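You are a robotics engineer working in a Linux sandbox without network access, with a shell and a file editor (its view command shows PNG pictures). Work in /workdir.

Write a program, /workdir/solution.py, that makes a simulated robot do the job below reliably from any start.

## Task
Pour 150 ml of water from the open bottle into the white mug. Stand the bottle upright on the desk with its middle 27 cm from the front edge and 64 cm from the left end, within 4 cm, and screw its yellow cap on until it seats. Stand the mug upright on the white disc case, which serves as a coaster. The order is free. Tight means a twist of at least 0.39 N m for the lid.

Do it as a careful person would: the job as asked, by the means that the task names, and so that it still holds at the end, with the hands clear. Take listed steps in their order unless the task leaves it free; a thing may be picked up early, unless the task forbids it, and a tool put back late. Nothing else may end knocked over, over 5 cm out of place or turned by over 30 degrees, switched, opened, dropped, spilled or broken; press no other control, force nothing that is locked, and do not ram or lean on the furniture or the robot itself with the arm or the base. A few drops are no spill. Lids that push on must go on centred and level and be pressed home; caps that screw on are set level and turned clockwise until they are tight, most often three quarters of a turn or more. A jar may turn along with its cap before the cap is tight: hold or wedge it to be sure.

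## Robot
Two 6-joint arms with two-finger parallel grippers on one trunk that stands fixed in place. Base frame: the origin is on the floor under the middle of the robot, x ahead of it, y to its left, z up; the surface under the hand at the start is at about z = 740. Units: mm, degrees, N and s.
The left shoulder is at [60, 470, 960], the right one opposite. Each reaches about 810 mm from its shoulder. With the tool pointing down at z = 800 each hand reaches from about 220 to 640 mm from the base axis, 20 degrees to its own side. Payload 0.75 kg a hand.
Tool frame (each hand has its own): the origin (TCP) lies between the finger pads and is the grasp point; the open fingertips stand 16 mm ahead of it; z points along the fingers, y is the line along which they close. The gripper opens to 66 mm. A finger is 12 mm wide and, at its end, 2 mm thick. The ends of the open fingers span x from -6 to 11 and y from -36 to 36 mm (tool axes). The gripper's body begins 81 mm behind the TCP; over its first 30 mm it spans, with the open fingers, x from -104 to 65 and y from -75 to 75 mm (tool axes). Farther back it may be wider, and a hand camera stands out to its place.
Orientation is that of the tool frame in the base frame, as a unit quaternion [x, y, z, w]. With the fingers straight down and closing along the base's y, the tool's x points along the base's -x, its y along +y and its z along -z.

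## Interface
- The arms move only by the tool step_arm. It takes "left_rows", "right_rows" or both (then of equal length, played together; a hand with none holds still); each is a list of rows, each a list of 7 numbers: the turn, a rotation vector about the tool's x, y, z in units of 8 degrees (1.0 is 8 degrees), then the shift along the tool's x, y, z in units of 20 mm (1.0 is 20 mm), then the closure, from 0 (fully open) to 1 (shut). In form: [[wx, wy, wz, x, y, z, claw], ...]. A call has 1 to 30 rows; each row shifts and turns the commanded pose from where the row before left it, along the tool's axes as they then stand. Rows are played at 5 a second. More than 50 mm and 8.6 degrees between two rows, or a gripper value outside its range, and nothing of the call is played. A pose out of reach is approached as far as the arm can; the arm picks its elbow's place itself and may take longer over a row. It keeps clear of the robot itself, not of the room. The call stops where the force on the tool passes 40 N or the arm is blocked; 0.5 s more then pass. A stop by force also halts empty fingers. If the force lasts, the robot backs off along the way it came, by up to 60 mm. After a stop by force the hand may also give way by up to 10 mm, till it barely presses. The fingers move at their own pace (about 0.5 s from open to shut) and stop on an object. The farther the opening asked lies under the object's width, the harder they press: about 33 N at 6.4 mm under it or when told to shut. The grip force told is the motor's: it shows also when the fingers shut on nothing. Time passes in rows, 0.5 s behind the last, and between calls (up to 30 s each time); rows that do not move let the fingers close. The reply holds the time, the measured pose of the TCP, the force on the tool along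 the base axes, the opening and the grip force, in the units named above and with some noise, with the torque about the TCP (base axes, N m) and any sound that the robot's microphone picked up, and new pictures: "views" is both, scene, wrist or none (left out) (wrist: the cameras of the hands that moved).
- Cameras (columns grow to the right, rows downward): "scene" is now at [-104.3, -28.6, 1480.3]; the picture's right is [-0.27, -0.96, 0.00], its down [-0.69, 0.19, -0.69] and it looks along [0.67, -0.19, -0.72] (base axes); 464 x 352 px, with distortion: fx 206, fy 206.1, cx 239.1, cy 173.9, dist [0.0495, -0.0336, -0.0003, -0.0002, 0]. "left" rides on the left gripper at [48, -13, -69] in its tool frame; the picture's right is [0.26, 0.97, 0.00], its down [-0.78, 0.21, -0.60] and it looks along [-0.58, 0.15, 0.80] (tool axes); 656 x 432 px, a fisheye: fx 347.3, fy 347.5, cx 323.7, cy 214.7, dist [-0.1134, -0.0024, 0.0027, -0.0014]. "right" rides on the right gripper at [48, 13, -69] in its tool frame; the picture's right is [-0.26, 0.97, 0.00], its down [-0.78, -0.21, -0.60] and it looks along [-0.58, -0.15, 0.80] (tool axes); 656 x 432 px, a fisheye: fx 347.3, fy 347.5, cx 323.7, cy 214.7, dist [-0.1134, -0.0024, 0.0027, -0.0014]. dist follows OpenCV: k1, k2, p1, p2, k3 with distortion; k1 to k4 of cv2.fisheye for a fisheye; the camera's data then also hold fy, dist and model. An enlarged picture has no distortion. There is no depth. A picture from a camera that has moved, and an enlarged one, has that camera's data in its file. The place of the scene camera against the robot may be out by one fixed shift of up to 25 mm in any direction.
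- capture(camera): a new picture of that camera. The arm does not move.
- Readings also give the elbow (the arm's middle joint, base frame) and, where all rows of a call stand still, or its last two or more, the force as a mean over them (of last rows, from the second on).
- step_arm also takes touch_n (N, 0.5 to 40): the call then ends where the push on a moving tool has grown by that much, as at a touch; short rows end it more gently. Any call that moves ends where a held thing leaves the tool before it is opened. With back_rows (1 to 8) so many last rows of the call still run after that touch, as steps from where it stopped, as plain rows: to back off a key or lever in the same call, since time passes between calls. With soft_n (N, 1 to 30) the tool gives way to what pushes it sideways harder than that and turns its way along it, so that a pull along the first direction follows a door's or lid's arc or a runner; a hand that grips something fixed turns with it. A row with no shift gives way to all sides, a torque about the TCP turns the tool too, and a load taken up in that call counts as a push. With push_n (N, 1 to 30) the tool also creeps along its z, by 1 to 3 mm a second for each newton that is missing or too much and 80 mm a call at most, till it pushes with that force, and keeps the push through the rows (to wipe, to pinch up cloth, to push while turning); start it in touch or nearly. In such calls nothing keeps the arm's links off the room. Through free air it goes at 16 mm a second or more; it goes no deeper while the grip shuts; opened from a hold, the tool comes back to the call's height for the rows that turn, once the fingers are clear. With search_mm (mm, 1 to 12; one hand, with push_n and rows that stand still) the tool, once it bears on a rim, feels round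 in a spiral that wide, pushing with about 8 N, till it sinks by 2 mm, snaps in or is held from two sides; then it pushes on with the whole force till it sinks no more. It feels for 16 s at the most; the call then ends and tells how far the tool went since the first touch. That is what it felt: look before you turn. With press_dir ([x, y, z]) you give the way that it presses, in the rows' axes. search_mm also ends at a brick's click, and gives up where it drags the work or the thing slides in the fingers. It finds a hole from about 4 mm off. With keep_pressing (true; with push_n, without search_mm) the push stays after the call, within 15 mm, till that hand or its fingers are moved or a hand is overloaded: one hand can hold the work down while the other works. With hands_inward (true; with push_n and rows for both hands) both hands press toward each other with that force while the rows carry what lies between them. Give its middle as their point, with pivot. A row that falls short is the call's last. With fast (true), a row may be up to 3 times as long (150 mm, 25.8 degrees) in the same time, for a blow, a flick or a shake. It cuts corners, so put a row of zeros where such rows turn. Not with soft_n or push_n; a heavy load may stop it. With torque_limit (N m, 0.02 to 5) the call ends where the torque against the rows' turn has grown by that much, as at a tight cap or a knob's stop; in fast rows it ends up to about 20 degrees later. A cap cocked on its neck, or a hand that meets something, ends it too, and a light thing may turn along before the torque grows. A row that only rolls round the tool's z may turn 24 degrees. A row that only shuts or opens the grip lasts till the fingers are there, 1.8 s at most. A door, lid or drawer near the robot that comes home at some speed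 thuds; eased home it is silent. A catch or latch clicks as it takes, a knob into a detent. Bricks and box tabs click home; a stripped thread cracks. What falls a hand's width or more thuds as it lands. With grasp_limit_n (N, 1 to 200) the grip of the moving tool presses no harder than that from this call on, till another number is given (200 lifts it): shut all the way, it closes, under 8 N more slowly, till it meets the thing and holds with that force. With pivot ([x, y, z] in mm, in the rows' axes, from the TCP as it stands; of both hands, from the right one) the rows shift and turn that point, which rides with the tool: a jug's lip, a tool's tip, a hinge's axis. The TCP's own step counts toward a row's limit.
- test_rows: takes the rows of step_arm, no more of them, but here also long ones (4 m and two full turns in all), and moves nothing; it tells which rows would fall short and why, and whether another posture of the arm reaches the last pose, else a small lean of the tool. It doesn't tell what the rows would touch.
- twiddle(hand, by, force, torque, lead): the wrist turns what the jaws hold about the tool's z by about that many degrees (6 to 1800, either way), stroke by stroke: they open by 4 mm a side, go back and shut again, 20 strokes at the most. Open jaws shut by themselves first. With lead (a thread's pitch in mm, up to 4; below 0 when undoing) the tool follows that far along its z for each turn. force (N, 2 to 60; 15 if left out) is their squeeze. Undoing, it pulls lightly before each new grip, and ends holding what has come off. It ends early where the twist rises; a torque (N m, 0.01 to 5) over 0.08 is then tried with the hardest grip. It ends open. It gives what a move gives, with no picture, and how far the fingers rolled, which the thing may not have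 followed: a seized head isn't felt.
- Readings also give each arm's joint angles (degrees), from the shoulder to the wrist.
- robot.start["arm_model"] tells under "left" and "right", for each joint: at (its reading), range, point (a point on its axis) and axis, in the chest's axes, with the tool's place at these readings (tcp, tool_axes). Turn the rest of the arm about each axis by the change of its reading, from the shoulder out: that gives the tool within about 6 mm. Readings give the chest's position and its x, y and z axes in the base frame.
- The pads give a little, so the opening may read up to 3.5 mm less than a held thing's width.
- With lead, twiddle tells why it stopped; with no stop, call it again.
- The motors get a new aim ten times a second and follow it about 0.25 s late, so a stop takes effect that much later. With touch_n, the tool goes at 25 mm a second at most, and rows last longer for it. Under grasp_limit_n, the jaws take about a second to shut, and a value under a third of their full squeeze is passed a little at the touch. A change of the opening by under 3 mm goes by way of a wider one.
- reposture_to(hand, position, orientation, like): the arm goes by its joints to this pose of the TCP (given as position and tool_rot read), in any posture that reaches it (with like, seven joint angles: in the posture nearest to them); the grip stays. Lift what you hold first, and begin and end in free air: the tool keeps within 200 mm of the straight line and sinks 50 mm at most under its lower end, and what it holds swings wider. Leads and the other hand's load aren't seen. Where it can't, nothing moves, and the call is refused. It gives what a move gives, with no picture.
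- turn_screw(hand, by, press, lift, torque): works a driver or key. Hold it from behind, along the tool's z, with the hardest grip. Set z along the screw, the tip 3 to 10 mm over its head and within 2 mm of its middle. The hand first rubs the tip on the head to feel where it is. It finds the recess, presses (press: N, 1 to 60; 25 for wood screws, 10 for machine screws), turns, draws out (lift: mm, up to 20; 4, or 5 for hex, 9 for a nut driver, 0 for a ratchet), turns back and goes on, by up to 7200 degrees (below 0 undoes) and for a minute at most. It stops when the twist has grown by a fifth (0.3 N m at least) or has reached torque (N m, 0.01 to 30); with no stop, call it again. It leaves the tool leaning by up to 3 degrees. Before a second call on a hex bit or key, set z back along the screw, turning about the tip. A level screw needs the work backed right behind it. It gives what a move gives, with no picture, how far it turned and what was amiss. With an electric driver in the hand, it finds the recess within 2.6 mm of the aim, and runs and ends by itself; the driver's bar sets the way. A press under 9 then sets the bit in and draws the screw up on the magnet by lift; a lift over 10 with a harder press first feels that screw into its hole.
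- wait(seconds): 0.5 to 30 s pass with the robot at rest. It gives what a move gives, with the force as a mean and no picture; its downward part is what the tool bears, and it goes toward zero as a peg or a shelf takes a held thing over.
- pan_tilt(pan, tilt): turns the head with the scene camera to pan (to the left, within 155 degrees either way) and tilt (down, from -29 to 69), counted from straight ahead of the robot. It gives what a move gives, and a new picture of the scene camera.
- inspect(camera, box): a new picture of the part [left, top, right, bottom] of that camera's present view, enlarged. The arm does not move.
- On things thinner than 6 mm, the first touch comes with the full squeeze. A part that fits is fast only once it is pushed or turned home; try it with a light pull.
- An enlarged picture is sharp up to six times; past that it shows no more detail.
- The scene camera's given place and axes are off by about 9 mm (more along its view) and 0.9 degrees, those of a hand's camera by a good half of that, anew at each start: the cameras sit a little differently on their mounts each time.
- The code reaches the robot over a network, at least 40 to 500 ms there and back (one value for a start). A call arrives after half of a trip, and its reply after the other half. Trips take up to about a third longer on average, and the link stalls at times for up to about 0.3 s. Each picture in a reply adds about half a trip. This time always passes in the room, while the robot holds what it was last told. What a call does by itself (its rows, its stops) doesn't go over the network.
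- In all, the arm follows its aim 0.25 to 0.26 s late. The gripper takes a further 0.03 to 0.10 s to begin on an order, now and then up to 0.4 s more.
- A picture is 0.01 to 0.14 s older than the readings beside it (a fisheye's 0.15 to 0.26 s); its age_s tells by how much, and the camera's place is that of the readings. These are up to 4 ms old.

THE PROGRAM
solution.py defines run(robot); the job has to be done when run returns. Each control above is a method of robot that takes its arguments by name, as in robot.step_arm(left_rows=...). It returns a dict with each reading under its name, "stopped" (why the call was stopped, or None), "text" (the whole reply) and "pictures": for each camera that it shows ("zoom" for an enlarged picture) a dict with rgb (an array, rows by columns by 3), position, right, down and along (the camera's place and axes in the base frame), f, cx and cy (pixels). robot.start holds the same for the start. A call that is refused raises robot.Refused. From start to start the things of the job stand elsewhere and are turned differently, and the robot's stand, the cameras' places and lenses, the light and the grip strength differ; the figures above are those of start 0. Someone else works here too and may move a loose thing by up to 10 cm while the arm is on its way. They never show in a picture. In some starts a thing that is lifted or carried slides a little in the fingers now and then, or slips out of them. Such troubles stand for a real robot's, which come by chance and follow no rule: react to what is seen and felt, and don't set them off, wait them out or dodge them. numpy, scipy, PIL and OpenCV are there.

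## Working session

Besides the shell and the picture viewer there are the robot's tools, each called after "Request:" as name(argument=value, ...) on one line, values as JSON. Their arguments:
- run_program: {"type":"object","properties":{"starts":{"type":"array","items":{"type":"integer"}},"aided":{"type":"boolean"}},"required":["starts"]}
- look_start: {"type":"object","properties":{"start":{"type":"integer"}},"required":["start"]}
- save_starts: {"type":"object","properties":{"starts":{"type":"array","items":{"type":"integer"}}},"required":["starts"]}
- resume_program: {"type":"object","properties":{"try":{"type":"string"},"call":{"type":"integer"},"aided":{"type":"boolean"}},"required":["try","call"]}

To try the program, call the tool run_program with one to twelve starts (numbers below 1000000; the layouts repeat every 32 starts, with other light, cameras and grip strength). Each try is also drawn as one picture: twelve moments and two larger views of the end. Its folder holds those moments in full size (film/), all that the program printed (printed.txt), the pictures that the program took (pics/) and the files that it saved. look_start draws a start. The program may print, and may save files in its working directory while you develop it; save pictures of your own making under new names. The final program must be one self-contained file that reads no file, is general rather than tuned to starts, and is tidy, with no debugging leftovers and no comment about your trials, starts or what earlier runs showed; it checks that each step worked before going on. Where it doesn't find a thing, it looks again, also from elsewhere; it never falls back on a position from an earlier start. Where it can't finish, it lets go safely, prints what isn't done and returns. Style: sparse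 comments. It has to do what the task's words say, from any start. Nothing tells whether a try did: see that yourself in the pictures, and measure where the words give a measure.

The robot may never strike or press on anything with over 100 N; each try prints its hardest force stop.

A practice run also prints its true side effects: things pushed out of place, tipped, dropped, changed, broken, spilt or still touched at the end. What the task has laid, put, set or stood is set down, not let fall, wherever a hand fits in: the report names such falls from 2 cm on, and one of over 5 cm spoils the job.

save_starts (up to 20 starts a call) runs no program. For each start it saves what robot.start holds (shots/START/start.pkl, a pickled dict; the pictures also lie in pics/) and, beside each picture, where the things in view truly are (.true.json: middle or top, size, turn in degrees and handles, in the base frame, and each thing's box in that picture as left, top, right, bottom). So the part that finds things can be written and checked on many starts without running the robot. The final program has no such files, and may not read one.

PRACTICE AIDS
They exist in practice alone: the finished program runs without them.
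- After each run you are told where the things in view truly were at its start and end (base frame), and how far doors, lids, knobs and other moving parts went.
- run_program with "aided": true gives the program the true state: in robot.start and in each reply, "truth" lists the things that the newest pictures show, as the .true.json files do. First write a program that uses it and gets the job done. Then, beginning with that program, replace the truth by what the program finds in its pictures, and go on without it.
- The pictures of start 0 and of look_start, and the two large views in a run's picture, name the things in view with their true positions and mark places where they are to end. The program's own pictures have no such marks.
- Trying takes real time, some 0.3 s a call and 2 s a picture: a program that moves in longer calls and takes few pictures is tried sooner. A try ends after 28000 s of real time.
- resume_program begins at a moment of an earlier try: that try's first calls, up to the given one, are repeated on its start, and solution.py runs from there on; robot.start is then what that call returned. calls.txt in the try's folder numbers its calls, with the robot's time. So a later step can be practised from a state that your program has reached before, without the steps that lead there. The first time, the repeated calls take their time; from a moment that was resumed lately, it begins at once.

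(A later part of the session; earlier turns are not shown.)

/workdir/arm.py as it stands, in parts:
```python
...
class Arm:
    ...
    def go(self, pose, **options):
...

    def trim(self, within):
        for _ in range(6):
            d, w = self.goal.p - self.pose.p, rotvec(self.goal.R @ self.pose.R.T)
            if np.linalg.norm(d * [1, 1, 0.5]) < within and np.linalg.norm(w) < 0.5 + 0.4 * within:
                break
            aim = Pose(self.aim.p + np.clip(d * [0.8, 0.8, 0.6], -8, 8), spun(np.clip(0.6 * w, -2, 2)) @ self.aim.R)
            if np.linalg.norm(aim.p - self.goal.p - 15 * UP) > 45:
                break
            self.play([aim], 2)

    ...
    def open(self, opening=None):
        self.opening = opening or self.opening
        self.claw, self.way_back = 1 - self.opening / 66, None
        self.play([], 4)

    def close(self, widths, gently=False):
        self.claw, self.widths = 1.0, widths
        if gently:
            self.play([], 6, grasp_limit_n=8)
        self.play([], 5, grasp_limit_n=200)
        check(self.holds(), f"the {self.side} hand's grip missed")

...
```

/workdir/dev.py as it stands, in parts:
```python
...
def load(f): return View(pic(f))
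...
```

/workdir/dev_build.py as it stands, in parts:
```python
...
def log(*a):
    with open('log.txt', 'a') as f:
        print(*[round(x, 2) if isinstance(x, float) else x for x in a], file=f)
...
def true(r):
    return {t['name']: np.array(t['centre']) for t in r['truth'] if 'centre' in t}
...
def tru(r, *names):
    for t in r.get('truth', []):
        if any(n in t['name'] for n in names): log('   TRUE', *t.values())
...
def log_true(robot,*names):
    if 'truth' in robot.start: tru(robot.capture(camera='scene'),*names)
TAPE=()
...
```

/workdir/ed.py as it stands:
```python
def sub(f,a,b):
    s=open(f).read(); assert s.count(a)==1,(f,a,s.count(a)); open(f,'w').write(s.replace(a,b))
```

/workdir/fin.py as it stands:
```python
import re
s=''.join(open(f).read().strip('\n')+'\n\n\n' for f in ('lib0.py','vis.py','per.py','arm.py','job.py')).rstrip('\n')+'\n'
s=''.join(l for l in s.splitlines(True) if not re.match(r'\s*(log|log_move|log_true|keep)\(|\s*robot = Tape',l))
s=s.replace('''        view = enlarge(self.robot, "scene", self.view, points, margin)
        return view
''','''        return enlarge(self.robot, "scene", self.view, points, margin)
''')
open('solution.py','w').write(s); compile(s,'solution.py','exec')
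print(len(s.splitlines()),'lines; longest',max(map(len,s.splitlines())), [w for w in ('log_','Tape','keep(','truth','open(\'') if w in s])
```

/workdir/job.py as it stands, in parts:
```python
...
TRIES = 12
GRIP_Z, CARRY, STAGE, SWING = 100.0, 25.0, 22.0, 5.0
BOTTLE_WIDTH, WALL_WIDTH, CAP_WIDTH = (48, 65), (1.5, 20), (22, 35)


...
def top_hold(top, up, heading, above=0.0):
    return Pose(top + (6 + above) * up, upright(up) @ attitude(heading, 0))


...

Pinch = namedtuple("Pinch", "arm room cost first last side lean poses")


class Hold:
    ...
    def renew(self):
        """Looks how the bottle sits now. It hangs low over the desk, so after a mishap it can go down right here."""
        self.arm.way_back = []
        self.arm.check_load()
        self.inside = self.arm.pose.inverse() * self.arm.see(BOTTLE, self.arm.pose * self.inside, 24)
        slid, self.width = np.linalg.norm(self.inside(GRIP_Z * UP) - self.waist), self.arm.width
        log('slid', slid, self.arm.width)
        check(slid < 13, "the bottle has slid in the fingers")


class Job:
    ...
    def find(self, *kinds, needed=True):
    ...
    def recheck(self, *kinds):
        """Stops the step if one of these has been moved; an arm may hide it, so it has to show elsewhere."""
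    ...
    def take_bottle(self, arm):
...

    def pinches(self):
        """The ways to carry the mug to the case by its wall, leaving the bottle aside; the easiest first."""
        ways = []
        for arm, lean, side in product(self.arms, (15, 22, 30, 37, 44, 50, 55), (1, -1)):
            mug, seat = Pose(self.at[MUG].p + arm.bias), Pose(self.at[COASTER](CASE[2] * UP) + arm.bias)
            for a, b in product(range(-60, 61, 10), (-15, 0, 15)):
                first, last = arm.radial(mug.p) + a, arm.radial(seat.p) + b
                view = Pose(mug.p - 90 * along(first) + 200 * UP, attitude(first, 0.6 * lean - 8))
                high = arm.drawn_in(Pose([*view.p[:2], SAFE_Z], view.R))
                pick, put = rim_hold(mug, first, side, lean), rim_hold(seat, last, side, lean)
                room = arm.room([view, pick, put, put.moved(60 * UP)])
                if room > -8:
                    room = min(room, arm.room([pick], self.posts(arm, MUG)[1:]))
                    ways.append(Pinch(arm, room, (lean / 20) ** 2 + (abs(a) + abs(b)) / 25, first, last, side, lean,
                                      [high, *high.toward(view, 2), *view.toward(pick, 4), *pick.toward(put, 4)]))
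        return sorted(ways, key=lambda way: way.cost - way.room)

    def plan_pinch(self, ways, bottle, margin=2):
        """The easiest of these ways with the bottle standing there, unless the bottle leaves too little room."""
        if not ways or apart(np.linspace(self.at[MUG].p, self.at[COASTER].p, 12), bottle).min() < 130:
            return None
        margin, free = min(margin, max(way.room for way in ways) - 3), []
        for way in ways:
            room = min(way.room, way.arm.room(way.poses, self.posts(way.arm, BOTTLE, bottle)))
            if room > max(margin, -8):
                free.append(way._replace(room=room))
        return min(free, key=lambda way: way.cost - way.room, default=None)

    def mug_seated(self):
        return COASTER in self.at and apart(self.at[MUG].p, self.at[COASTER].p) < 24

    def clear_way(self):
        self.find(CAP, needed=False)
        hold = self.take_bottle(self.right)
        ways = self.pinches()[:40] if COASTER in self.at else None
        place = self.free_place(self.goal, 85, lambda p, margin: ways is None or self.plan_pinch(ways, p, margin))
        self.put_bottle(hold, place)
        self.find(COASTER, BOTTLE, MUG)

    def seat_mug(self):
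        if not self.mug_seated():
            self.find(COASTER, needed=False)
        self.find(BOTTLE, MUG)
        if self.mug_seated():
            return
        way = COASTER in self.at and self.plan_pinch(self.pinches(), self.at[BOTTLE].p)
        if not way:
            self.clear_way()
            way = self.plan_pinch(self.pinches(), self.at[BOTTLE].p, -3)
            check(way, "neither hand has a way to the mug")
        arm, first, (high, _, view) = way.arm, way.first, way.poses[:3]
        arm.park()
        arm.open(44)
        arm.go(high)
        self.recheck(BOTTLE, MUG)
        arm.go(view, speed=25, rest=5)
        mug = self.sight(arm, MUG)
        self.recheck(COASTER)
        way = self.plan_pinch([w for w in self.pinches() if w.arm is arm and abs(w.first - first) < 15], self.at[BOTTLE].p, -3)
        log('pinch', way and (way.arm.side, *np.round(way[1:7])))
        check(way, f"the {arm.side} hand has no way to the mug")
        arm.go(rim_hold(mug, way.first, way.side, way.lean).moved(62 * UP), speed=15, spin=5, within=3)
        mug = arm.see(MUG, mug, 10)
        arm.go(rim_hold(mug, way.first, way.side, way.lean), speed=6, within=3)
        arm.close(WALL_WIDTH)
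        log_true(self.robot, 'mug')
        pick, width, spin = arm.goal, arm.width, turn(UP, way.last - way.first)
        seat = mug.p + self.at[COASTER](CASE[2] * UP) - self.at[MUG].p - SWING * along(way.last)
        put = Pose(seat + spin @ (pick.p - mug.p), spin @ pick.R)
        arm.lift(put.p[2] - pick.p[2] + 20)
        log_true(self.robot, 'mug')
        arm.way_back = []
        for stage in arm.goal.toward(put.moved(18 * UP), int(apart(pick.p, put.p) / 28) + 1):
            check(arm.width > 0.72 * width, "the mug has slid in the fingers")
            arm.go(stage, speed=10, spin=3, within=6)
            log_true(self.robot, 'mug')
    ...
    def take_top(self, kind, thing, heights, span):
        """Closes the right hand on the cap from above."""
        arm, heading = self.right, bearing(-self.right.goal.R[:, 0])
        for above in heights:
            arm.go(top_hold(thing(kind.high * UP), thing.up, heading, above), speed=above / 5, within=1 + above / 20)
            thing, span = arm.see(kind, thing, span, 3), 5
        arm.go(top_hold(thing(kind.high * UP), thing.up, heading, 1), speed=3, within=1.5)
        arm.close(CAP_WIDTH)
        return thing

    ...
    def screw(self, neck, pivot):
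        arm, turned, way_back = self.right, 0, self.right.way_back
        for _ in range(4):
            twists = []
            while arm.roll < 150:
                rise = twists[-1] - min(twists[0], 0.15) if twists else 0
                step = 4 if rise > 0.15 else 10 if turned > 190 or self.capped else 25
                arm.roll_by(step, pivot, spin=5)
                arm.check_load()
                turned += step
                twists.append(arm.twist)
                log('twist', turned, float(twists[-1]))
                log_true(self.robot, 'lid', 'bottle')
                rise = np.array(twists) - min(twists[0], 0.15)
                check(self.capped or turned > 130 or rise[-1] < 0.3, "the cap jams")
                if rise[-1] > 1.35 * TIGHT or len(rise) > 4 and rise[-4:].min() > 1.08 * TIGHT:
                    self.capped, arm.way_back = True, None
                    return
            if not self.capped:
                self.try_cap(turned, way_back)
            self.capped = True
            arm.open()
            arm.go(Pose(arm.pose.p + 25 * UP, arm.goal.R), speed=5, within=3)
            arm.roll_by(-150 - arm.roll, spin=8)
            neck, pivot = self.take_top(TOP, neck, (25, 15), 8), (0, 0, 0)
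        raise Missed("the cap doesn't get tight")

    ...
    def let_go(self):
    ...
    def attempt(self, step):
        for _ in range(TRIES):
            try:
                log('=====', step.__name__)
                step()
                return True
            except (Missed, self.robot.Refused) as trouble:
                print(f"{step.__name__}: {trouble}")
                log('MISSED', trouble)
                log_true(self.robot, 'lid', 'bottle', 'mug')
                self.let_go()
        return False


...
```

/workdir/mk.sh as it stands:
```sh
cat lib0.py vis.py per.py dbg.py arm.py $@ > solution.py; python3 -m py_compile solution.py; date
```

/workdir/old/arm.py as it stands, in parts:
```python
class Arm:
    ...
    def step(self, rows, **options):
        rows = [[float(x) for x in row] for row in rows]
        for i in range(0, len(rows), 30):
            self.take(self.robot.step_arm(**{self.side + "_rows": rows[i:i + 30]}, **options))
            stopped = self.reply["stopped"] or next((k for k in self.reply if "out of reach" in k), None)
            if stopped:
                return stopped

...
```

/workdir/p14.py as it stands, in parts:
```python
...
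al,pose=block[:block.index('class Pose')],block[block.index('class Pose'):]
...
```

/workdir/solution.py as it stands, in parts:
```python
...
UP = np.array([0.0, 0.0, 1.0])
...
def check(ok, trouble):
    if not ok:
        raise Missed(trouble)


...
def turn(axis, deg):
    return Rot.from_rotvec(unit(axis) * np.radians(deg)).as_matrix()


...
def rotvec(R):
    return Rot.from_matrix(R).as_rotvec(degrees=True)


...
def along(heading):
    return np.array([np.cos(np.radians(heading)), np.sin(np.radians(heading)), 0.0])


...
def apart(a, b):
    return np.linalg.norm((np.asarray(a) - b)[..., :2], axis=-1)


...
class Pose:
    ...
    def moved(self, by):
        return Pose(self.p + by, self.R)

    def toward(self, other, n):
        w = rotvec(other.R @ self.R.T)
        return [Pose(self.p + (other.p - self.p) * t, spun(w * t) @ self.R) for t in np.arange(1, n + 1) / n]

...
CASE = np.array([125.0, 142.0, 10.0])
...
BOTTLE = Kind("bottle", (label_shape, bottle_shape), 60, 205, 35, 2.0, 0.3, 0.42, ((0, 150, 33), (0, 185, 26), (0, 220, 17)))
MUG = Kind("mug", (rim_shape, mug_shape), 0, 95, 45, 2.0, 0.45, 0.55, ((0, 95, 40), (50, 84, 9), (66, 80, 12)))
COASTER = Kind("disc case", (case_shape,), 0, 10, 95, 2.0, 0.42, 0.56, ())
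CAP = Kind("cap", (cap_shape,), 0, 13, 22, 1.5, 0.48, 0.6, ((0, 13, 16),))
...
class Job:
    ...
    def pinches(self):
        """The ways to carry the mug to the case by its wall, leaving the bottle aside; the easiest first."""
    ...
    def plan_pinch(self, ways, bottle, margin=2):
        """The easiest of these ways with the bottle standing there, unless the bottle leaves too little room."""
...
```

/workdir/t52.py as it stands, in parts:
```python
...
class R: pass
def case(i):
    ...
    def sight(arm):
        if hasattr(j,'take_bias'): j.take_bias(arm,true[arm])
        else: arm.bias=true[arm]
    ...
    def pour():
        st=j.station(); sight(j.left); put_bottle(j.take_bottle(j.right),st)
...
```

```bash
cd /workdir && cat > t72.py <<'EOF'
import glob,re,numpy as np,collections
N=lambda s:[float(x) for x in re.findall(r'-?\d+\.?\d*',s)]
out=[]
for d in sorted(sum([glob.glob(f'runs/{p}_start*') for p in ('033','035','036','037','038','046')],[])):
    L=open(d+'/log.txt').read().split('\n'); rec=None
    for l in L:
        if l.startswith('pinch (') :
            n=N(l.replace('float64','').replace('int64',''))
            rec=dict(d=d[5:].replace('start',''),lay=int(d.split('start')[1])%32,arm=l.split("'")[1],n=n,lean=n[-1],s=[],end=''); out.append(rec)
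        elif rec is None: continue
        elif l.startswith(('left #','right #')): w=float(l.split(' w ')[1].split()[0])
        elif 'TRUE mug' in l and w<20: n=N(l.split('TRUE mug')[1]); rec['s'].append((w,n[7],n[8]))
        elif l.startswith('MISSED'): rec['end']='SLID' if 'slid' in l else l[7:30]; rec=None
        elif l.startswith('====='): rec=None
c=collections.defaultdict(list)
for r in out:
    if r['s']: c[(r['lean'],r['arm'])].append(r)
for k in sorted(c):
    print(k,len(c[k]),'slid',sum(r['end']=='SLID' for r in c[k]),'other',sum(r['end'] not in('','SLID') for r in c[k]),'tilt after lift %.1f'%np.median([r['s'][1][1] for r in c[k] if len(r['s'])>1]),sorted({r['lay'] for r in c[k]}))
for r in out:
    if r['lay'] in (1,3,27): print(r['d'],r['lay'],r['arm'],r['n'],' '.join('%.1f/%d/%d'%(w,t,z-740) for w,t,z in r['s']),r['end'])
EOF
python3 t72.py; cat t52.py; grep -h "^place" runs/046_start219/log.txt runs/033_start59/log.txt
```

```text
(22.0, 'left') 6 slid 0 other 0 tilt after lift 2.0 [5, 10, 20, 29]
(22.0, 'right') 8 slid 1 other 1 tilt after lift 2.0 [9, 14, 21, 25, 28]
(30.0, 'left') 14 slid 2 other 0 tilt after lift 4.0 [0, 2, 5, 13, 16, 17, 18, 19, 22, 23]
(30.0, 'right') 5 slid 2 other 0 tilt after lift 5.0 [1, 3, 26]
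(37.0, 'left') 11 slid 2 other 0 tilt after lift 5.0 [4, 11, 12, 16, 24, 30]
(37.0, 'right') 3 slid 0 other 1 tilt after lift 5.0 [3, 27]
(44.0, 'left') 8 slid 2 other 1 tilt after lift 3.0 [12, 14, 23, 24, 31]
(44.0, 'right') 1 slid 0 other 0 tilt after lift 3.0 [1]
(50.0, 'left') 4 slid 2 other 0 tilt after lift 3.0 [13, 25]
(50.0, 'right') 2 slid 0 other 0 tilt after lift 2.5 [3]
(55.0, 'left') 4 slid 2 other 0 tilt after lift 11.0 [27]
033_33 1 right [5.0, 5.0, 79.0, 37.0, -1.0, 37.0]  
033_33 1 right [9.0, 4.0, 72.0, 24.0, -1.0, 30.0] 5.5/5/-2 5.4/4/20 5.4/5/25 5.4/5/27 5.4/6/33 5.4/5/32 5.4/5/28 5.4/5/28 5.4/5/28 
033_35 3 right [11.0, 3.0, 31.0, 38.0, 1.0, 30.0]  
033_35 3 right [3.0, 7.0, 41.0, 24.0, 1.0, 50.0] 9.8/1/-1 8.1/4/23 8.1/5/32 8.1/4/31 8.1/4/29 8.1/4/29 8.1/4/28 8.1/4/26 8.1/4/26 
033_59 27 left [16.0, 8.0, -79.0, -60.0, -1.0, 50.0]  
033_59 27 left [4.0, 9.0, -68.0, -60.0, -1.0, 55.0] 10.1/1/0 8.4/5/25 8.4/6/36 8.4/6/35 8.4/6/33 8.4/6/31 8.4/5/30 8.4/6/28 8.4/6/28 
036_65 1 right [13.0, 6.0, 42.0, 24.0, 1.0, 44.0] 8.4/1/0 7.8/3/20 7.8/4/30 7.8/3/32 7.8/4/30 7.8/4/31 7.8/4/31 7.8/4/30 7.6/3/25 
036_67 3 right [1.0, 4.0, 41.0, 38.0, 1.0, 37.0] 8.5/2/-2 7.7/2/21 7.7/2/28 7.7/3/28 7.7/2/23 7.7/2/22 7.7/2/21 7.7/2/20 7.7/2/20 
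037_123 27 right [4.0, 5.0, 81.0, 38.0, 1.0, 37.0] 8.3/1/-1 7.9/5/23 7.8/4/22 7.8/4/22 7.8/4/22 7.8/4/24 7.8/5/33 7.8/5/30 7.8/5/30 
038_129 1 right [11.0, 2.0, 51.0, 40.0, 1.0, 30.0] 7.7/2/-1 7.6/5/29 7.6/5/40 7.6/5/36 7.6/5/36 7.6/5/35 7.6/5/34 7.6/5/33 7.6/5/33 
038_131 3 right [0.0, 3.0, 41.0, 54.0, 1.0, 30.0] 7.1/5/-5 7.1/6/18 4.3/6/10 SLID
038_131 3 right [0.0, 4.0, 57.0, 37.0, 1.0, 37.0] 8.4/17/-15 8.0/18/17 8.0/18/22 8.0/18/25 7.9/17/20 7.9/17/18 7.9/17/19 7.9/17/19 the mug isn't on the mi
038_131 3 right [-1.0, 7.0, 46.0, 53.0, -1.0, 50.0] 6.3/1/10 6.2/1/20 6.2/2/26 6.2/2/27 6.2/2/24 
046_219 27 left [6.0, 9.0, -25.0, -30.0, 1.0, 55.0] 7.8/2/-1 5.0/10/17 SLID
046_219 27 left [4.0, 9.0, -26.0, -30.0, 1.0, 55.0] 10.1/1/0 5.6/12/16 SLID
046_219 27 left [-8.0, 9.0, -26.0, -29.0, 1.0, 55.0] 8.7/13/-6 7.7/16/18 7.7/16/29 7.7/16/22 7.7/16/20 7.7/16/18 7.7/16/19 
# planner sweep: scene camera shifted, things moved or not
import sys,time,pickle,json
src=sys.argv[1]
exec(open(src).read())
import os
from multiprocessing import Pool
class R: pass
def case(i):
    rng=np.random.default_rng(i); s=i%32
    r=R(); r.start=pickle.load(open(f'shots/{s}/start.pkl','rb'))
    T={}
    for c in ['scene','left','right']:
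        for t in json.load(open(f'shots/{s}/pics/000_{c}.true.json'))['things']: T[t['name']]=t
    j=Job(r); C=np.array(T['sealed white disc case']['centre'])-5*UP; off=C-[540,0,740]
    m=T['mug']; z=lambda p: np.array([p[0],p[1],740.])
    j.at={COASTER:Pose(C),MUG:Pose(z(m['centre']-19*along(m['yaw'])),turn(UP,m['yaw'])),BOTTLE:Pose(z(T['water bottle']['centre'])),CAP:Pose(off+[310,-200,740])}
    j.goal=off+[390,-120,740]+np.r_[rng.normal(0,5,2),0]
    kind=[None,MUG,BOTTLE,None,MUG,BOTTLE,CAP][(i//32)%7]; rad={MUG:45,BOTTLE:35,CAP:18,COASTER:70}
    if kind:
        for _ in range(200):
            p=j.at[kind].p+rng.uniform(40,100)*along(rng.uniform(0,360))
            if all(apart(p,j.at[k].p)>rad[k]+rad[kind]+8 for k in j.at if k is not kind) and not (p[1]-off[1]<-230+rad[kind] and p[0]-off[0]>397-rad[kind]) and apart(p,off+[588,-210,0])>55+rad[kind] and p[0]>170+rad[kind]+20: break
        j.at[kind]=Pose(p,j.at[kind].R)
    o=f'{i} L{s} {kind and kind.name} mug {j.at[MUG].p[:2].round()} bot {j.at[BOTTLE].p[:2].round()} '
    shift=np.r_[np.clip(rng.normal(0,14,2),-30,30),0]; o+=f'shift {shift[:2].round()} '
    for k in j.at: j.at[k]=j.at[k].moved(shift)
    j.goal=j.goal+shift
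    true={a:-shift+np.r_[rng.normal(0,5,2),rng.normal(0,4)] for a in j.arms}
    # stand-ins for the steps that move
    def sight(arm):
        if hasattr(j,'take_bias'): j.take_bias(arm,true[arm])
        else: arm.bias=true[arm]
    def take_bottle(arm):
        h=j.side_heading(arm,j.at[BOTTLE].p); check(h is not None,f'{arm.side} no way to the bottle'); sight(arm)
        check(arm.room(side_way(Pose(j.at[BOTTLE].p+arm.bias),h),j.posts(arm,MUG))>-8,'lacks room'); return arm
    def put_bottle(arm,place):
        check(j.side_heading(arm,place,slice(4,5)) is not None,"can't put"); j.at[BOTTLE]=Pose(place+np.r_[rng.normal(0,4,2),0]); notes.append(f'put {(place-j.goal)[:2].round()}')
    j.take_bottle,j.put_bottle,j.find=take_bottle,put_bottle,lambda *a,**k: True
    notes=[]
    def seat():
        way=j.plan_pinch(j.pinches(),j.at[BOTTLE].p)
        if not way:
            j.clear_way(); way=j.plan_pinch(j.pinches(),j.at[BOTTLE].p,-3); check(way,'neither hand')
        sight(way.arm)
        p=j.plan_pinch([w for w in j.pinches() if w.arm is way.arm and abs(w.first-way.first)<15],j.at[BOTTLE].p,-3); check(p,'no way after sight')
        notes.append(f'{p.arm.side} room {p.room:.0f}')
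        j.at[MUG]=Pose(j.at[COASTER].p+10*UP+np.r_[rng.normal(0,7,2),0],turn(UP,p.last-p.first)@j.at[MUG].R)
    def pour():
        st=j.station(); sight(j.left); put_bottle(j.take_bottle(j.right),st)
    def close():
        place=j.at[BOTTLE].p
        if not j.workable(place,0) or apart(place,j.at[CAP].p)<125:
            st=j.station()
            if apart(st,place)>15: put_bottle(j.take_bottle(j.right),st)
        hold=j.take_bottle(j.left)
        lp=side_hold(Pose(j.at[BOTTLE].p+j.left.bias),j.side_heading(j.left,j.at[BOTTLE].p) or 0)
        roll=j.cap_roll(j.at[BOTTLE].p,lp,-6); check(roll is not None,'no way to the cap')
        if roll!=-150: notes.append(f'roll {roll}')
        put_bottle(hold,j.goal)
    for step in (seat,pour,close):
        for k in range(3):
            try: step(); break
            except Missed as e: notes.append(f'<{step.__name__}: {e}>')
        else: return 'FAIL '+o+' '.join(notes)
    n=' '.join(notes)
    return 'retry '+o+n if '<' in n else 'roll '+o+n if 'roll' in n else 'ok '+o+n
if __name__=='__main__':
    ids=range(int(sys.argv[2])) if len(sys.argv)==3 else list(map(int,sys.argv[3:]))
    with Pool(os.cpu_count()) as P: out=P.map(case,ids,chunksize=1)
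    from collections import Counter
    print(Counter(o.split()[0] for o in out)); open('sweep.txt','w').write('\n'.join(out)); print('\n'.join(o[:230] for o in out if o[0]=='F' or len(sys.argv)>3))
place [ 447.9 -191.7  750.7] [0. 0. 0.]
place [ 377.9 -121.7  750.7] [-70.  70.   0.]
place [ 421.8 -163.7  742.3] [0. 0. 0.]
place [351.8 -93.7 742.3] [-70.  70.   0.]
```

```bash
cd /workdir && cat > t73.py <<'EOF'
import sys,time,pickle,json
exec(open('solution.py').read())
class R: pass
def mk(s,mug=None,bottle=None):
    r=R(); r.start=pickle.load(open(f'shots/{s}/start.pkl','rb'))
    T={}
    for c in ['scene','left','right']:
        for t in json.load(open(f'shots/{s}/pics/000_{c}.true.json'))['things']: T[t['name']]=t
    j=Job(r); C=np.array(T['sealed white disc case']['centre'])-5*UP; off=C-[540,0,740]
    m=T['mug']; z=lambda p: np.array([p[0],p[1],740.])
    j.at={COASTER:Pose(C),MUG:Pose(z(m['centre']-19*along(m['yaw'])),turn(UP,m['yaw'])),BOTTLE:Pose(z(T['water bottle']['centre'])),CAP:Pose(off+[310,-200,740])}
    j.goal=off+[390,-120,740]
    return j
if __name__=='__main__':
  for s in map(int,sys.argv[1:]):
    j=mk(s); ways=j.pinches()
    print('layout',s,'mug',j.at[MUG].p,'bottle',j.at[BOTTLE].p,'goal',j.goal,len(ways))
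    for a in j.arms:
        for lean in (15,22,30,37,44,50,55):
            w=[x for x in ways if x.arm is a and x.lean==lean]
            if w: print('  ',a.side,lean,len(w),'best room %.0f'%max(x.room for x in w),'rank',ways.index(w[0]))
    print('     '+' '.join('%7d'%dy for dy in range(-60,161,20)))
    for dx in range(-160,61,20):
        row=[]
        for dy in range(-60,161,20):
            p=j.goal+[dx,dy,0]
            if apart(p,j.at[CAP].p)<85*.72: row.append('    cap'); continue
            w=j.plan_pinch(ways[:60],p,-8)
            row.append('%s%d/%3.0f'%(w.arm.side[0],w.lean,w.room) if w else '      .')
        print('%4d'%dx,' '.join(row))
EOF
time python3 t73.py 27 1 3
```

```text
layout 27 mug [475.  56. 740.] bottle [461. -87. 740.] goal [ 440. -170.  740.] 280
   left 50 22 best room -4 rank 212
   left 55 52 best room 4 rank 40
   right 30 24 best room 7 rank 0
   right 37 48 best room 4 rank 4
   right 44 48 best room 1 rank 32
   right 50 54 best room 0 rank 101
   right 55 32 best room -2 rank 190
         -60     -40     -20       0      20      40      60      80     100     120     140     160
-160 r30/  7 r30/  7 r30/  7 r30/  7 r30/  7 r30/  7 r30/  7 r30/  7 r30/  7 r30/  7 r30/  7 r30/  7
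-140 r30/  7 r30/  7 r30/  7 r30/  7 r30/  7 r30/  7 r30/  7 r30/  7 r30/  7 r30/  7 r30/  7 r30/  7
-120     cap     cap r30/  7 r30/  7 r30/  7 r30/  7 r30/  7 r30/  7 r30/  7 r30/  7 r30/  7 r30/  7
-100     cap     cap r30/  7 r30/  7 r30/  7 r30/  7 r30/  4 r30/  4 r30/  4 r30/  6 r30/  7 r30/  5
 -80     cap     cap     cap r30/  7 r30/  7 r30/  4 r30/ -0 r30/ -0 r30/ -0 r30/  5 l55/  4 l55/  4
 -60     cap     cap r30/  7 r30/  7 r30/  4 r30/ -0 l55/  4 l55/  4 l55/  4 l55/  4       .       .
 -40     cap     cap r30/  7 r30/  4 r30/  0 l55/  4 l55/  4 l55/  4 l55/  4       .       .       .
 -20 r30/  7 r30/  7 r30/  6 r30/  0 r30/ -0 l55/  4 l55/  4 l55/  4       .       .       .       .
   0 r30/  7 r30/  7 r30/  1 r30/ -0 r30/ -0 r30/ -2 l55/  4 l55/  4       .       .       .       .
  20 r30/  7 r30/  4 r37/  4 r30/ -0 r30/ -1 l55/  4 l55/  4       .       .       .       .       .
  40 r30/  7 r30/  4 r37/  4 r37/  4 l55/  4 l55/  4       .       .       .       .       .       .
  60 r30/  7 r30/  4 r37/  4 r37/  4 r37/  3       .       .       .       .       .       .       .
layout 1 mug [451.33690956   7.01157429 740.        ] bottle [455. -94. 740.] goal [ 440. -170.  740.] 386
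   left 50 22 best room -4 rank 275
   left 55 52 best room 4 rank 211
   right 30 48 best room 7 rank 86
   right 37 72 best room 19 rank 0
   right 44 78 best room 16 rank 5
   right 50 66 best room 16 rank 27
   right 55 48 best room 16 rank 47
         -60     -40     -20       0      20      40      60      80     100     120     140     160
-160 r37/ 19 r37/ 19 r37/ 17 r37/ 18 r37/ 15 r37/ 13 r37/ 13 r37/ 15 r37/ 15 r37/ 14 r37/ 13 r37/ 13
-140 r37/ 19 r37/ 17 r37/ 16 r37/ 16 r37/ 12 r37/ 12 r37/ 12 r37/ 13 r37/ 13 r37/ 12 r37/ 12 r37/ 12
-120     cap     cap r37/ 14 r37/ 12 r37/ 12 r37/ 12 r37/ 12 r37/ 12 r37/ 12 r37/ 12 r37/ 12 r37/ 12
-100     cap     cap r37/ 13 r37/ 11 r50/ 15 r50/ 15 r50/ 15 r50/ 14 r50/ 14       .       .       .
 -80     cap     cap     cap r37/  8 r44/  8 r37/  6 r37/  8 r37/  8       .       .       .       .
 -60     cap     cap r37/  7 r37/  1 r37/  1 r37/  1 r37/ -4       .       .       .       .       .
 -40     cap     cap r37/  7 r37/ -7 r37/ -7 r37/ -7       .       .       .       .       .       .
 -20 r37/  9 r37/  7 r37/  3 r37/ -7       .       .       .       .       .       .       .       .
   0 r37/ 10 r37/  7 r44/  3 r37/ -7       .       .       .       .       .       .       .       .
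  20 r37/ 18 r37/  7 r44/  6 r44/  3       .       .       .       .       .       .       .       .
  40 r37/ 18 r37/ 18 r44/  8 r44/  6 r44/ -5       .       .       .       .       .       .       .
  60 r37/ 19 r37/ 18 r37/ 12 r44/  8       .       .       .       .       .       .       .       .
layout 3 mug [462.4356188   16.40348398 740.        ] bottle [ 548. -182.  740.] goal [ 440. -170.  740.] 356
   left 50 22 best room -4 rank 220
   left 55 52 best room 3 rank 130
   right 30 40 best room 7 rank 2
   right 37 66 best room 5 rank 17
   right 44 72 best room 10 rank 3
   right 50 60 best room 14 rank 0
   right 55 44 best room 11 rank 13
         -60     -40     -20       0      20      40      60      80     100     120     140     160
-160 r30/  7 r30/  7 r30/  7 r30/  7 r30/  7 r30/  7 r30/  7 r30/  7 r30/  6 r44/  8 r44/  8 r44/  8
-140 r30/  7 r30/  7 r30/  7 r30/  7 r30/  7 r30/  7 r30/  7 r30/  7 r44/  8 r44/  8 r44/  8 r44/  8
-120     cap     cap r30/  7 r30/  7 r30/  7 r30/  7 r30/  6 r44/  8 r44/  8 r44/  8 r44/  8 r44/  8
-100     cap     cap r30/  7 r30/  7 r30/  7 r30/  7 r44/  8 r44/  8 r44/  8 r44/  8 r44/  8       .
 -80     cap     cap     cap r30/  7 r30/  7 r44/  8 r44/  8 r44/  8 r44/  8       .       .       .
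 -60     cap     cap r30/  7 r30/  7 r30/  4 r50/  8 r44/  8 r44/  2       .       .       .       .
 -40     cap     cap r30/  7 r30/  4 r30/  0 r30/  1 r30/ -2       .       .       .       .       .
 -20 r30/  7 r30/  7 r30/  7 r30/  0 r30/  1 r30/ -1 r30/ -6       .       .       .       .       .
   0 r30/  7 r30/  7 r30/  1 r30/  1 r30/  1 r30/ -1       .       .       .       .       .       .
  20 r30/  7 r30/  7 r30/  1 r30/  1 r30/ -1       .       .       .       .       .       .       .
  40 r30/  7 r30/  7 r30/  1 r30/ -1 r30/ -5       .       .       .       .       .       .       .
  60 r30/  7 r30/  7 r30/  0 r30/  0 r30/ -7       .       .       .       .       .       .       .
real	0m10.898s
user	0m10.741s
sys	0m0.094s
```

```bash
cd /workdir && mkdir -p old/v054 && cp lib0.py vis.py per.py arm.py job.py old/v054/ && sh mk.sh job.py && python3 - <<'EOF'
s=open('solution.py').read()
s=s.replace("    if 'truth' in robot.start: tru(robot.capture(camera='scene'),*names)","    pass")
s=s.replace("                self.let_go()\n        return False","                if step.__name__=='close_bottle': return False\n                self.let_go()\n        return False")
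open('solution.py','w').write(s)
EOF
```

```text
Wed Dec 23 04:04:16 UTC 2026
```

Request:
run_program(starts=[312], aided=true)

```text
start 312: the program ran to its end; ended at 438 s after 289 calls; force stops 1, the hardest at 40 N; side effects: water bottle is still touched; picture: runs/056_start312/film.png
truly, at the start (base frame, mm): water bottle middle [415.0, -47.0, 846.0], turned 134.0 degrees; mug middle [425.0, 87.0, 787.0], turned -90.0 degrees; left desk end top [465.0, -105.0, 740.0], turned -90.0 degrees; sealed white disc case middle [540.0, 0.0, 745.0], turned -90.0 degrees; lid middle [310.0, -200.0, 746.0], turned -90.0 degrees; sponge middle [588.0, -210.0, 756.0]
truly, at the end (base frame, mm): water bottle middle [324.0, -59.0, 847.0], turned 140.0 degrees; mug middle [558.0, -14.0, 798.0], turned -52.0 degrees; left desk end top [465.0, -105.0, 740.0], turned -90.0 degrees; sealed white disc case middle [539.0, 0.0, 745.0], turned -90.0 degrees; lid middle [308.0, -202.0, 746.0], turned -90.0 degrees; sponge middle [588.0, -210.0, 756.0]; keyboard middle [465.0, -450.0, 753.0], turned -88.0 degrees; snack bar middle [715.0, -222.0, 750.0], turned -6.0 degrees; grey headphones middle [699.0, -91.0, 783.0], turned -102.0 degrees; black headphones middle [684.0, -350.0, 783.0], turned -90.0 degrees
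truly, parts that move: monitor turns from 0 (shut) to -8 (open) degrees: 0 at the start, 0 to 0 on the way, 0 at the end; first amplifier level knob turns from 0 (shut) to 270 (open) degrees: 25 at the start, 25 to 25 on the way, 25 at the end
close_bottle: the right arm stopped: stopped in row 1 (right hand): the force on the tool passed its limit at 40 N (the readings are from after the stop); the commanded pose is now the measured one
Not done: screwing the cap on; checking the mug; standing the bottle in its place
```

```bash
cd /workdir && cp old/solution_054.py solution.py; grep -n "calib" runs/056_start312/log.txt; sed -n '/^cap roll/,$p' runs/056_start312/log.txt | grep -v "view\|cands" | cut -c1-230
```

```text
4:calib left 1.0 [-3.7  0.5 -6.5]
9:calib right 0.8 [ 8.8  8.6 -8.9]
cap roll -90
right #272 t 412.3 goal [ 400.  -469.8 1099.9] err [ 5.5  0.7 -9.8] [-0.1  1.6  0.2] F [16.  1.  6.] q [ 0. -1. 86. -0. 97.  0.] w 47.9 
right #273 t 413.6 goal [ 400.  -469.8 1099.9] err [  5.1   0.5 -10. ] [-0.1  1.7  0.1] F [15.  1.  5.] q [ 0. -1. 86. -0. 97.  0.] w 47.9 
right #274 t 416.2 goal [ 284.3 -185.3 1025. ] err [-1.3 -5.3 -4.3] [-0.9  0.7 -0.7] F [ -8. -12.  -5.] q [51.  1. 97.  0. 84.  0.] w 47.9 
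   spot cap [ 327.8 -194.7  720. ] 0.81
right #276 t 419.6 goal [ 284.3 -185.3 1025. ] err [-1.  -2.9 -4.6] [-0.9  0.7 -0.3] F [-7. -8. -4.] q [ 52.   1.  96.   0.  84. -90.] w 47.9 
right #277 t 423.4 goal [ 284.3 -185.3  820.6] err [ 0.7 -0.8 -0.5] [-0.1  0.3 -0.3] F [3. 2. 6.] q [ 52.  18. 116.   0.  46. -90.] w 47.9 
   see cap [ 318.5 -203.   740.2] [-1.4 -0.3] 0.85 in tool [36.5 -7.3 66.4]
right #279 t 426.3 goal [ 317.2 -203.3  794.1] err [-3.1 -2.2 -2.6] [-0.5  0.7 -0.3] F [-6. -5.  5.] q [ 46.  22. 117.  -1.  41. -94.] w 47.9 
right #280 t 427.4 goal [ 317.2 -203.3  794.1] err [-1.1 -1.9 -2.5] [-0.5  0.4  0.2] F [-5. -5.  3.] q [ 46.  22. 117.  -1.  41. -94.] w 47.9 
   see cap [ 312.7 -202.2  735.1] [-2.   0.4] 0.83 in tool [-5.4  0.7 43.2]
right #282 t 430.4 goal [ 311.5 -202.   769.1] err [3.5 1.4 1. ] [ 0.2 -0.3 -0. ] F [5. 3. 6.] q [ 48.  25. 117.  -3.  36. -92.] w 47.9 
right #283 t 431.6 goal [ 311.5 -202.   769.1] err [ 0.7 -0.1 -0.9] [ 0.1 -0.1 -0. ] F [4. 4. 4.] q [ 48.  25. 117.  -3.  36. -91.] w 47.9 
   see cap [ 310.8 -198.6  735.6] [-2.3  1.5] 0.82 in tool [-4.2 -1.3 19. ]
right #285 t 433.8 goal [ 310.  -198.   755.5] err [-2.4 -4.6 -0.3] [-0.2  0.5  0.1] F [-10. -12.  12.] q [ 49.  27. 117.  -4.  36. -90.] w 49.0 
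right #286 t 435.0 goal [ 310.  -198.   755.5] err [-1.6 -4.5 -0.5] [-0.9  0.3 -0.2] F [-13. -19.  15.] q [ 49.  28. 117.  -5.  36. -88.] w 49.5 
right #287 t 436.1 goal [ 310.  -198.   755.5] err [-1.2 -4.2 -0.5] [-0.9  0.2 -0.2] F [-14. -22.  19.] q [ 49.  28. 117.  -5.  36. -88.] w 49.8 
right #288 t 437.3 goal [ 310.  -198.   755.5] err [ 0.5 -0.8 -0.4] [-0.5  0.2 -0.1] F [-15. -22.  17.] q [ 49.  28. 116.  -5.  36. -89.] w 49.8 
right #289 t 438.0 goal [ 310.  -198.   755.5] err [-0.2 -0.9 -0.5] [-0.6  0.4 -0.4] F [ 1. -2. -0.] q [ 49.  28. 116.  -5.  36. -89.] w 41.4 stops so far: 1, the hardest at 40 N | stopped in row 1 (right hand): the force on the t
MISSED the right arm stopped: stopped in row 1 (right hand): the force on the tool passed its limit at 40 N (the readings are from after the stop); the commanded pose is now the measured one
```

```bash
cd /workdir && cat > p21.py <<'EOF'
from ed import sub
sub('arm.py', '''    def trim(self, within):
        for _ in range(6):
            d, w = self.goal.p - self.pose.p, rotvec(self.goal.R @ self.pose.R.T)
            if np.linalg.norm(d * [1, 1, 0.5]) < within and np.linalg.norm(w) < 0.5 + 0.4 * within:
''', '''    def trim(self, within, touch=np.inf):
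        for _ in range(6):
            d, w = self.goal.p - self.pose.p, rotvec(self.goal.R @ self.pose.R.T)
            if self.push > touch or np.linalg.norm(d * [1, 1, 0.5]) < within and np.linalg.norm(w) < 0.5 + 0.4 * within:
''')
sub('job.py', '''        arm.go(top_hold(thing(kind.high * UP), thing.up, heading, 1), speed=3, within=1.5)
        arm.close(CAP_WIDTH)
''', '''        # A fingertip that bears on the desk sticks there, so the hand then takes hold a little higher.
        touch = 9.5 if kind is CAP else np.inf
        for above in (1, 3.5, 6):
            arm.go(top_hold(thing(kind.high * UP), thing.up, heading, above), speed=3, rest=2)
            arm.trim(1.5, touch)
            if arm.push <= touch:
                break
        arm.close(CAP_WIDTH)
''')
sub('job.py', '''    def pinches(self):
        """The ways to carry the mug to the case by its wall, leaving the bottle aside; the easiest first."""
        ways = []
        for arm, lean, side in product(self.arms, (15, 22, 30, 37, 44, 50, 55), (1, -1)):
            mug, seat = Pose(self.at[MUG].p + arm.bias), Pose(self.at[COASTER](CASE[2] * UP) + arm.bias)
''', '''    def landing(self, short=0):
        return self.at[COASTER](CASE[2] * UP) - short * along(0)

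    def pinches(self, end, start=None):
        """The ways to carry the mug there by its wall, leaving the bottle aside; the easiest first."""
        ways, start = [], self.at[MUG].p if start is None else start
        for arm, lean, side in product(self.arms, (15, 22, 30, 37, 44, 50, 55), (1, -1)):
            mug, seat = Pose(start + arm.bias), Pose(end + arm.bias)
''')
sub('job.py', '''first, last, side, lean,
                                      [high, *high.toward(view, 2), *view.toward(pick, 4), *pick.toward(put, 4)]))
        return sorted(ways, key=lambda way: way.cost - way.room)
''', '''first, last, side, lean, end,
                                      [high, *high.toward(view, 2), *view.toward(pick, 4), *pick.toward(put, 4)]))
        if steady(ways):
            ways = [way for way in ways if way.lean <= STEADY_LEAN]
        return sorted(ways, key=lambda way: way.cost - way.room)
''')
sub('job.py', '''Pinch = namedtuple("Pinch", "arm room cost first last side lean poses")
''', '''Pinch = namedtuple("Pinch", "arm room cost first last side lean end poses")


def steady(ways):
    """Whether one of these will do without a lean so great that the mug swings in the pinch."""
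    return any(way.lean <= STEADY_LEAN and way.room > 0 for way in ways)
''')
sub('job.py', "GRIP_Z, CARRY, STAGE, SWING = 100.0, 25.0, 22.0, 5.0\n", "GRIP_Z, CARRY, STAGE, SWING = 100.0, 25.0, 22.0, 5.0\nSTEADY_LEAN, RELAY = 44, 135.0\n")
sub('job.py', "np.linspace(self.at[MUG].p, self.at[COASTER].p, 12)", "np.linspace(self.at[MUG].p, ways[0].end, 12)")
sub('job.py', '''    def clear_way(self):
        self.find(CAP, needed=False)
        hold = self.take_bottle(self.right)
        ways = self.pinches()[:40] if COASTER in self.at else None
''', '''    def clear_way(self, short=0):
        self.find(CAP, needed=False)
        hold = self.take_bottle(self.right)
        ways = self.pinches(self.landing(short))[:40] if COASTER in self.at else None
''')
sub('job.py', '''        way = COASTER in self.at and self.plan_pinch(self.pinches(), self.at[BOTTLE].p)
        if not way:
            self.clear_way()
            way = self.plan_pinch(self.pinches(), self.at[BOTTLE].p, -3)
            check(way, "neither hand has a way to the mug")
''', '''        if COASTER not in self.at:
            self.clear_way()
        # Where no one hand reaches both places well, the mug changes hands in front of the case.
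        top, stop = self.landing(), self.landing(RELAY)
        if not steady(self.pinches(top)) and steady(self.pinches(stop)) and steady(self.pinches(top, stop)):
            self.move_mug(RELAY)
        self.move_mug()
        check(self.mug_seated(), "the mug isn't on the middle of the case")

    def move_mug(self, short=0):
        way = self.plan_pinch(self.pinches(self.landing(short)), self.at[BOTTLE].p)
        if not way:
            self.clear_way(short)
            way = self.plan_pinch(self.pinches(self.landing(short)), self.at[BOTTLE].p, -3)
            check(way, "neither hand has a way to the mug")
''')
sub('job.py', '''        way = self.plan_pinch([w for w in self.pinches() if w.arm is arm and abs(w.first - first) < 15], self.at[BOTTLE].p, -3)
''', '''        ways = [way for way in self.pinches(self.landing(short)) if way.arm is arm and abs(way.first - first) < 15]
        way = self.plan_pinch(ways, self.at[BOTTLE].p, -3)
''')
sub('job.py', "seat = mug.p + self.at[COASTER](CASE[2] * UP) - self.at[MUG].p", "seat = mug.p + way.end - self.at[MUG].p")
sub('job.py', '''        arm.way_back = []
        for stage in arm.goal.toward(put.moved(18 * UP), int(apart(pick.p, put.p) / 28) + 1):
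            check(arm.width > 0.72 * width, "the mug has slid in the fingers")
''', '''        arm.way_back, stages = [], arm.goal.toward(put.moved(18 * UP), int(apart(pick.p, put.p) / 28) + 1)
        for stage, below in zip(stages, np.linspace(self.at[MUG].p, way.end, len(stages) + 1)[1:]):
            check(arm.width > 0.72 * width, "the mug has slid in the fingers")
            # After a slide the mug goes down where it hangs, except over the case's edge, on which it would lean.
            arm.way_back = (arm.way_back or [arm.goal]) if 45 < apart(below, self.at[COASTER].p) < 125 else []
''')
sub('job.py', '''        self.recheck(COASTER)
        check(self.mug_seated(), "the mug isn't on the middle of the case")

    def workable''', '''        self.recheck(COASTER)

    def workable''')
EOF
python3 p21.py && python3 fin.py && cp solution.py cand.py && cp old/solution_054.py solution.py && sed -n '/def landing/,/def workable/p' cand.py; nproc
```

```text
1382 lines; longest 133 []
    def landing(self, short=0):
        return self.at[COASTER](CASE[2] * UP) - short * along(0)

    def pinches(self, end, start=None):
        """The ways to carry the mug there by its wall, leaving the bottle aside; the easiest first."""
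        ways, start = [], self.at[MUG].p if start is None else start
        for arm, lean, side in product(self.arms, (15, 22, 30, 37, 44, 50, 55), (1, -1)):
            mug, seat = Pose(start + arm.bias), Pose(end + arm.bias)
            for a, b in product(range(-60, 61, 10), (-15, 0, 15)):
                first, last = arm.radial(mug.p) + a, arm.radial(seat.p) + b
                view = Pose(mug.p - 90 * along(first) + 200 * UP, attitude(first, 0.6 * lean - 8))
                high = arm.drawn_in(Pose([*view.p[:2], SAFE_Z], view.R))
                pick, put = rim_hold(mug, first, side, lean), rim_hold(seat, last, side, lean)
                room = arm.room([view, pick, put, put.moved(60 * UP)])
                if room > -8:
                    room = min(room, arm.room([pick], self.posts(arm, MUG)[1:]))
                    ways.append(Pinch(arm, room, (lean / 20) ** 2 + (abs(a) + abs(b)) / 25, first, last, side, lean, end,
                                      [high, *high.toward(view, 2), *view.toward(pick, 4), *pick.toward(put, 4)]))
        if steady(ways):
            ways = [way for way in ways if way.lean <= STEADY_LEAN]
        return sorted(ways, key=lambda way: way.cost - way.room)

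    def plan_pinch(self, ways, bottle, margin=2):
        """The easiest of these ways with the bottle standing there, unless the bottle leaves too little room."""
        if not ways or apart(np.linspace(self.at[MUG].p, ways[0].end, 12), bottle).min() < 130:
            return None
        margin, free = min(margin, max(way.room for way in ways) - 3), []
        for way in ways:
            room = min(way.room, way.arm.room(way.poses, self.posts(way.arm, BOTTLE, bottle)))
            if room > max(margin, -8):
                free.append(way._replace(room=room))
        return min(free, key=lambda way: way.cost - way.room, default=None)

    def mug_seated(self):
        return COASTER in self.at and apart(self.at[MUG].p, self.at[COASTER].p) < 24

    def clear_way(self, short=0):
        self.find(CAP, needed=False)
        hold = self.take_bottle(self.right)
        ways = self.pinches(self.landing(short))[:40] if COASTER in self.at else None
        place = self.free_place(self.goal, 85, lambda p, margin: ways is None or self.plan_pinch(ways, p, margin))
        self.put_bottle(hold, place)
        self.find(COASTER, BOTTLE, MUG)

    def seat_mug(self):
        if not self.mug_seated():
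            self.find(COASTER, needed=False)
        self.find(BOTTLE, MUG)
        if self.mug_seated():
            return
        if COASTER not in self.at:
            self.clear_way()
        # Where no one hand reaches both places well, the mug changes hands in front of the case.
        top, stop = self.landing(), self.landing(RELAY)
        if not steady(self.pinches(top)) and steady(self.pinches(stop)) and steady(self.pinches(top, stop)):
            self.move_mug(RELAY)
        self.move_mug()
        check(self.mug_seated(), "the mug isn't on the middle of the case")

    def move_mug(self, short=0):
        way = self.plan_pinch(self.pinches(self.landing(short)), self.at[BOTTLE].p)
        if not way:
            self.clear_way(short)
            way = self.plan_pinch(self.pinches(self.landing(short)), self.at[BOTTLE].p, -3)
            check(way, "neither hand has a way to the mug")
        arm, first, (high, _, view) = way.arm, way.first, way.poses[:3]
        arm.park()
        arm.open(44)
        arm.go(high)
        self.recheck(BOTTLE, MUG)
        arm.go(view, speed=25, rest=5)
        mug = self.sight(arm, MUG)
        self.recheck(COASTER)
        ways = [way for way in self.pinches(self.landing(short)) if way.arm is arm and abs(way.first - first) < 15]
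        way = self.plan_pinch(ways, self.at[BOTTLE].p, -3)
        check(way, f"the {arm.side} hand has no way to the mug")
        arm.go(rim_hold(mug, way.first, way.side, way.lean).moved(62 * UP), speed=15, spin=5, within=3)
        mug = arm.see(MUG, mug, 10)
        arm.go(rim_hold(mug, way.first, way.side, way.lean), speed=6, within=3)
        arm.close(WALL_WIDTH)
        pick, width, spin = arm.goal, arm.width, turn(UP, way.last - way.first)
        seat = mug.p + way.end - self.at[MUG].p - SWING * along(way.last)
        put = Pose(seat + spin @ (pick.p - mug.p), spin @ pick.R)
        arm.lift(put.p[2] - pick.p[2] + 20)
        arm.way_back, stages = [], arm.goal.toward(put.moved(18 * UP), int(apart(pick.p, put.p) / 28) + 1)
        for stage, below in zip(stages, np.linspace(self.at[MUG].p, way.end, len(stages) + 1)[1:]):
            check(arm.width > 0.72 * width, "the mug has slid in the fingers")
            # After a slide the mug goes down where it hangs, except over the case's edge, on which it would lean.
            arm.way_back = (arm.way_back or [arm.goal]) if 45 < apart(below, self.at[COASTER].p) < 125 else []
            arm.go(stage, speed=10, spin=3, within=6)
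        arm.trim(4)
        arm.check_load()
        arm.set_down()
        arm.leave()
        self.find(MUG)
        self.recheck(COASTER)

    def workable(self, place, margin):
2
```

```bash
cd /workdir && python3 - <<'EOF'
s=open('t52.py').read()
a=s.index("    def seat():"); b=s.index("    def pour():")
s=s[:a]+'''    def move_mug(short=0):
        way=j.plan_pinch(j.pinches(j.landing(short)),j.at[BOTTLE].p)
        if not way:
            j.clear_way(short); way=j.plan_pinch(j.pinches(j.landing(short)),j.at[BOTTLE].p,-3); check(way,'neither hand')
        sight(way.arm)
        p=j.plan_pinch([w for w in j.pinches(j.landing(short)) if w.arm is way.arm and abs(w.first-way.first)<15],j.at[BOTTLE].p,-3); check(p,'no way after sight')
        notes.append(f'{"RELAY " if short else ""}{p.arm.side} lean {p.lean} room {p.room:.0f}')
        j.at[MUG]=Pose(p.end-(10*UP if short else 0)+np.r_[np.clip(rng.normal(0,7,2),-15,15),0],turn(UP,p.last-p.first)@j.at[MUG].R)
    j.move_mug=move_mug; seat=j.seat_mug
'''+s[b:]
s=s.replace("open('sweep.txt','w')","open('sweep2.txt','w')").replace("range(3):\n            try","range(4):\n            try")
open('t74.py','w').write(s)
EOF
cp sweep.txt sweep_old.txt; wc -l sweep_old.txt; cut -d' ' -f1 sweep_old.txt | sort | uniq -c
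(OMP_NUM_THREADS=1 OPENBLAS_NUM_THREADS=1 timeout 560 python3 t74.py cand.py 224 2>&1 | tail -20)
```

```text
4 sweep_old.txt
      3 ok
      2 roll
Counter({'ok': 207, 'roll': 15, 'FAIL': 1, 'retry': 1})
FAIL 3 L3 None mug [462.  16.] bot [ 548. -182.] shift [ 6. -8.] right lean 30 room 8 put [-70.  80.] <close: can't put> <close: can't put> <close: can't put> <close: can't put>
```

```bash
cd /workdir && grep -c RELAY sweep2.txt; grep RELAY sweep2.txt | cut -c1-200; grep -o "lean [0-9]*" sweep2.txt | sort | uniq -c; grep "^retry" sweep2.txt | cut -c1-250; grep " L27 " sweep2.txt | cut -c1-220; sh mk.sh job.py
```

```text
1
ok 131 L3 mug mug [505.  74.] bot [ 548. -182.] shift [28. 13.] RELAY left lean 30 room 11 right lean 30 room 6 put [-70.  70.] put [0. 0.]
     61 lean 22
     85 lean 30
     49 lean 37
     29 lean 44
      1 lean 50
retry 41 L9 mug mug [358. 107.] bot [389. -94.] shift [  1. -16.] <seat_mug: no way after sight> left lean 44 room 10 put [-70.  70.] put [0. 0.]
ok 27 L27 None mug [475.  56.] bot [461. -87.] shift [ 14. -15.] put [ 10. -20.] right lean 37 room 4 put [-70.  70.] put [0. 0.]
ok 59 L27 mug mug [441.  89.] bot [461. -87.] shift [-13.  -8.] put [-20. -20.] right lean 30 room 1 put [-70.  70.] put [0. 0.]
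ok 91 L27 bottle mug [475.  56.] bot [ 404. -116.] shift [ 9. 10.] put [  0. -30.] right lean 37 room 3 put [-70.  70.] put [0. 0.]
ok 123 L27 None mug [475.  56.] bot [461. -87.] shift [18.  3.] put [-20. -10.] right lean 30 room 6 put [-70.  70.] put [0. 0.]
ok 155 L27 mug mug [437.   8.] bot [461. -87.] shift [ 25. -30.] put [  0. -40.] right lean 30 room 11 put [-70.  70.] put [0. 0.]
ok 187 L27 bottle mug [475.  56.] bot [ 380. -129.] shift [ 8. -5.] put [-50. -10.] right lean 30 room 8 put [-70.  70.] put [0. 0.]
ok 219 L27 cap mug [475.  56.] bot [461. -87.] shift [-17.  -5.] put [-30. -10.] right lean 30 room 7 put [-70.  70.] put [0. 0.]
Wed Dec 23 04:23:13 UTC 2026
```

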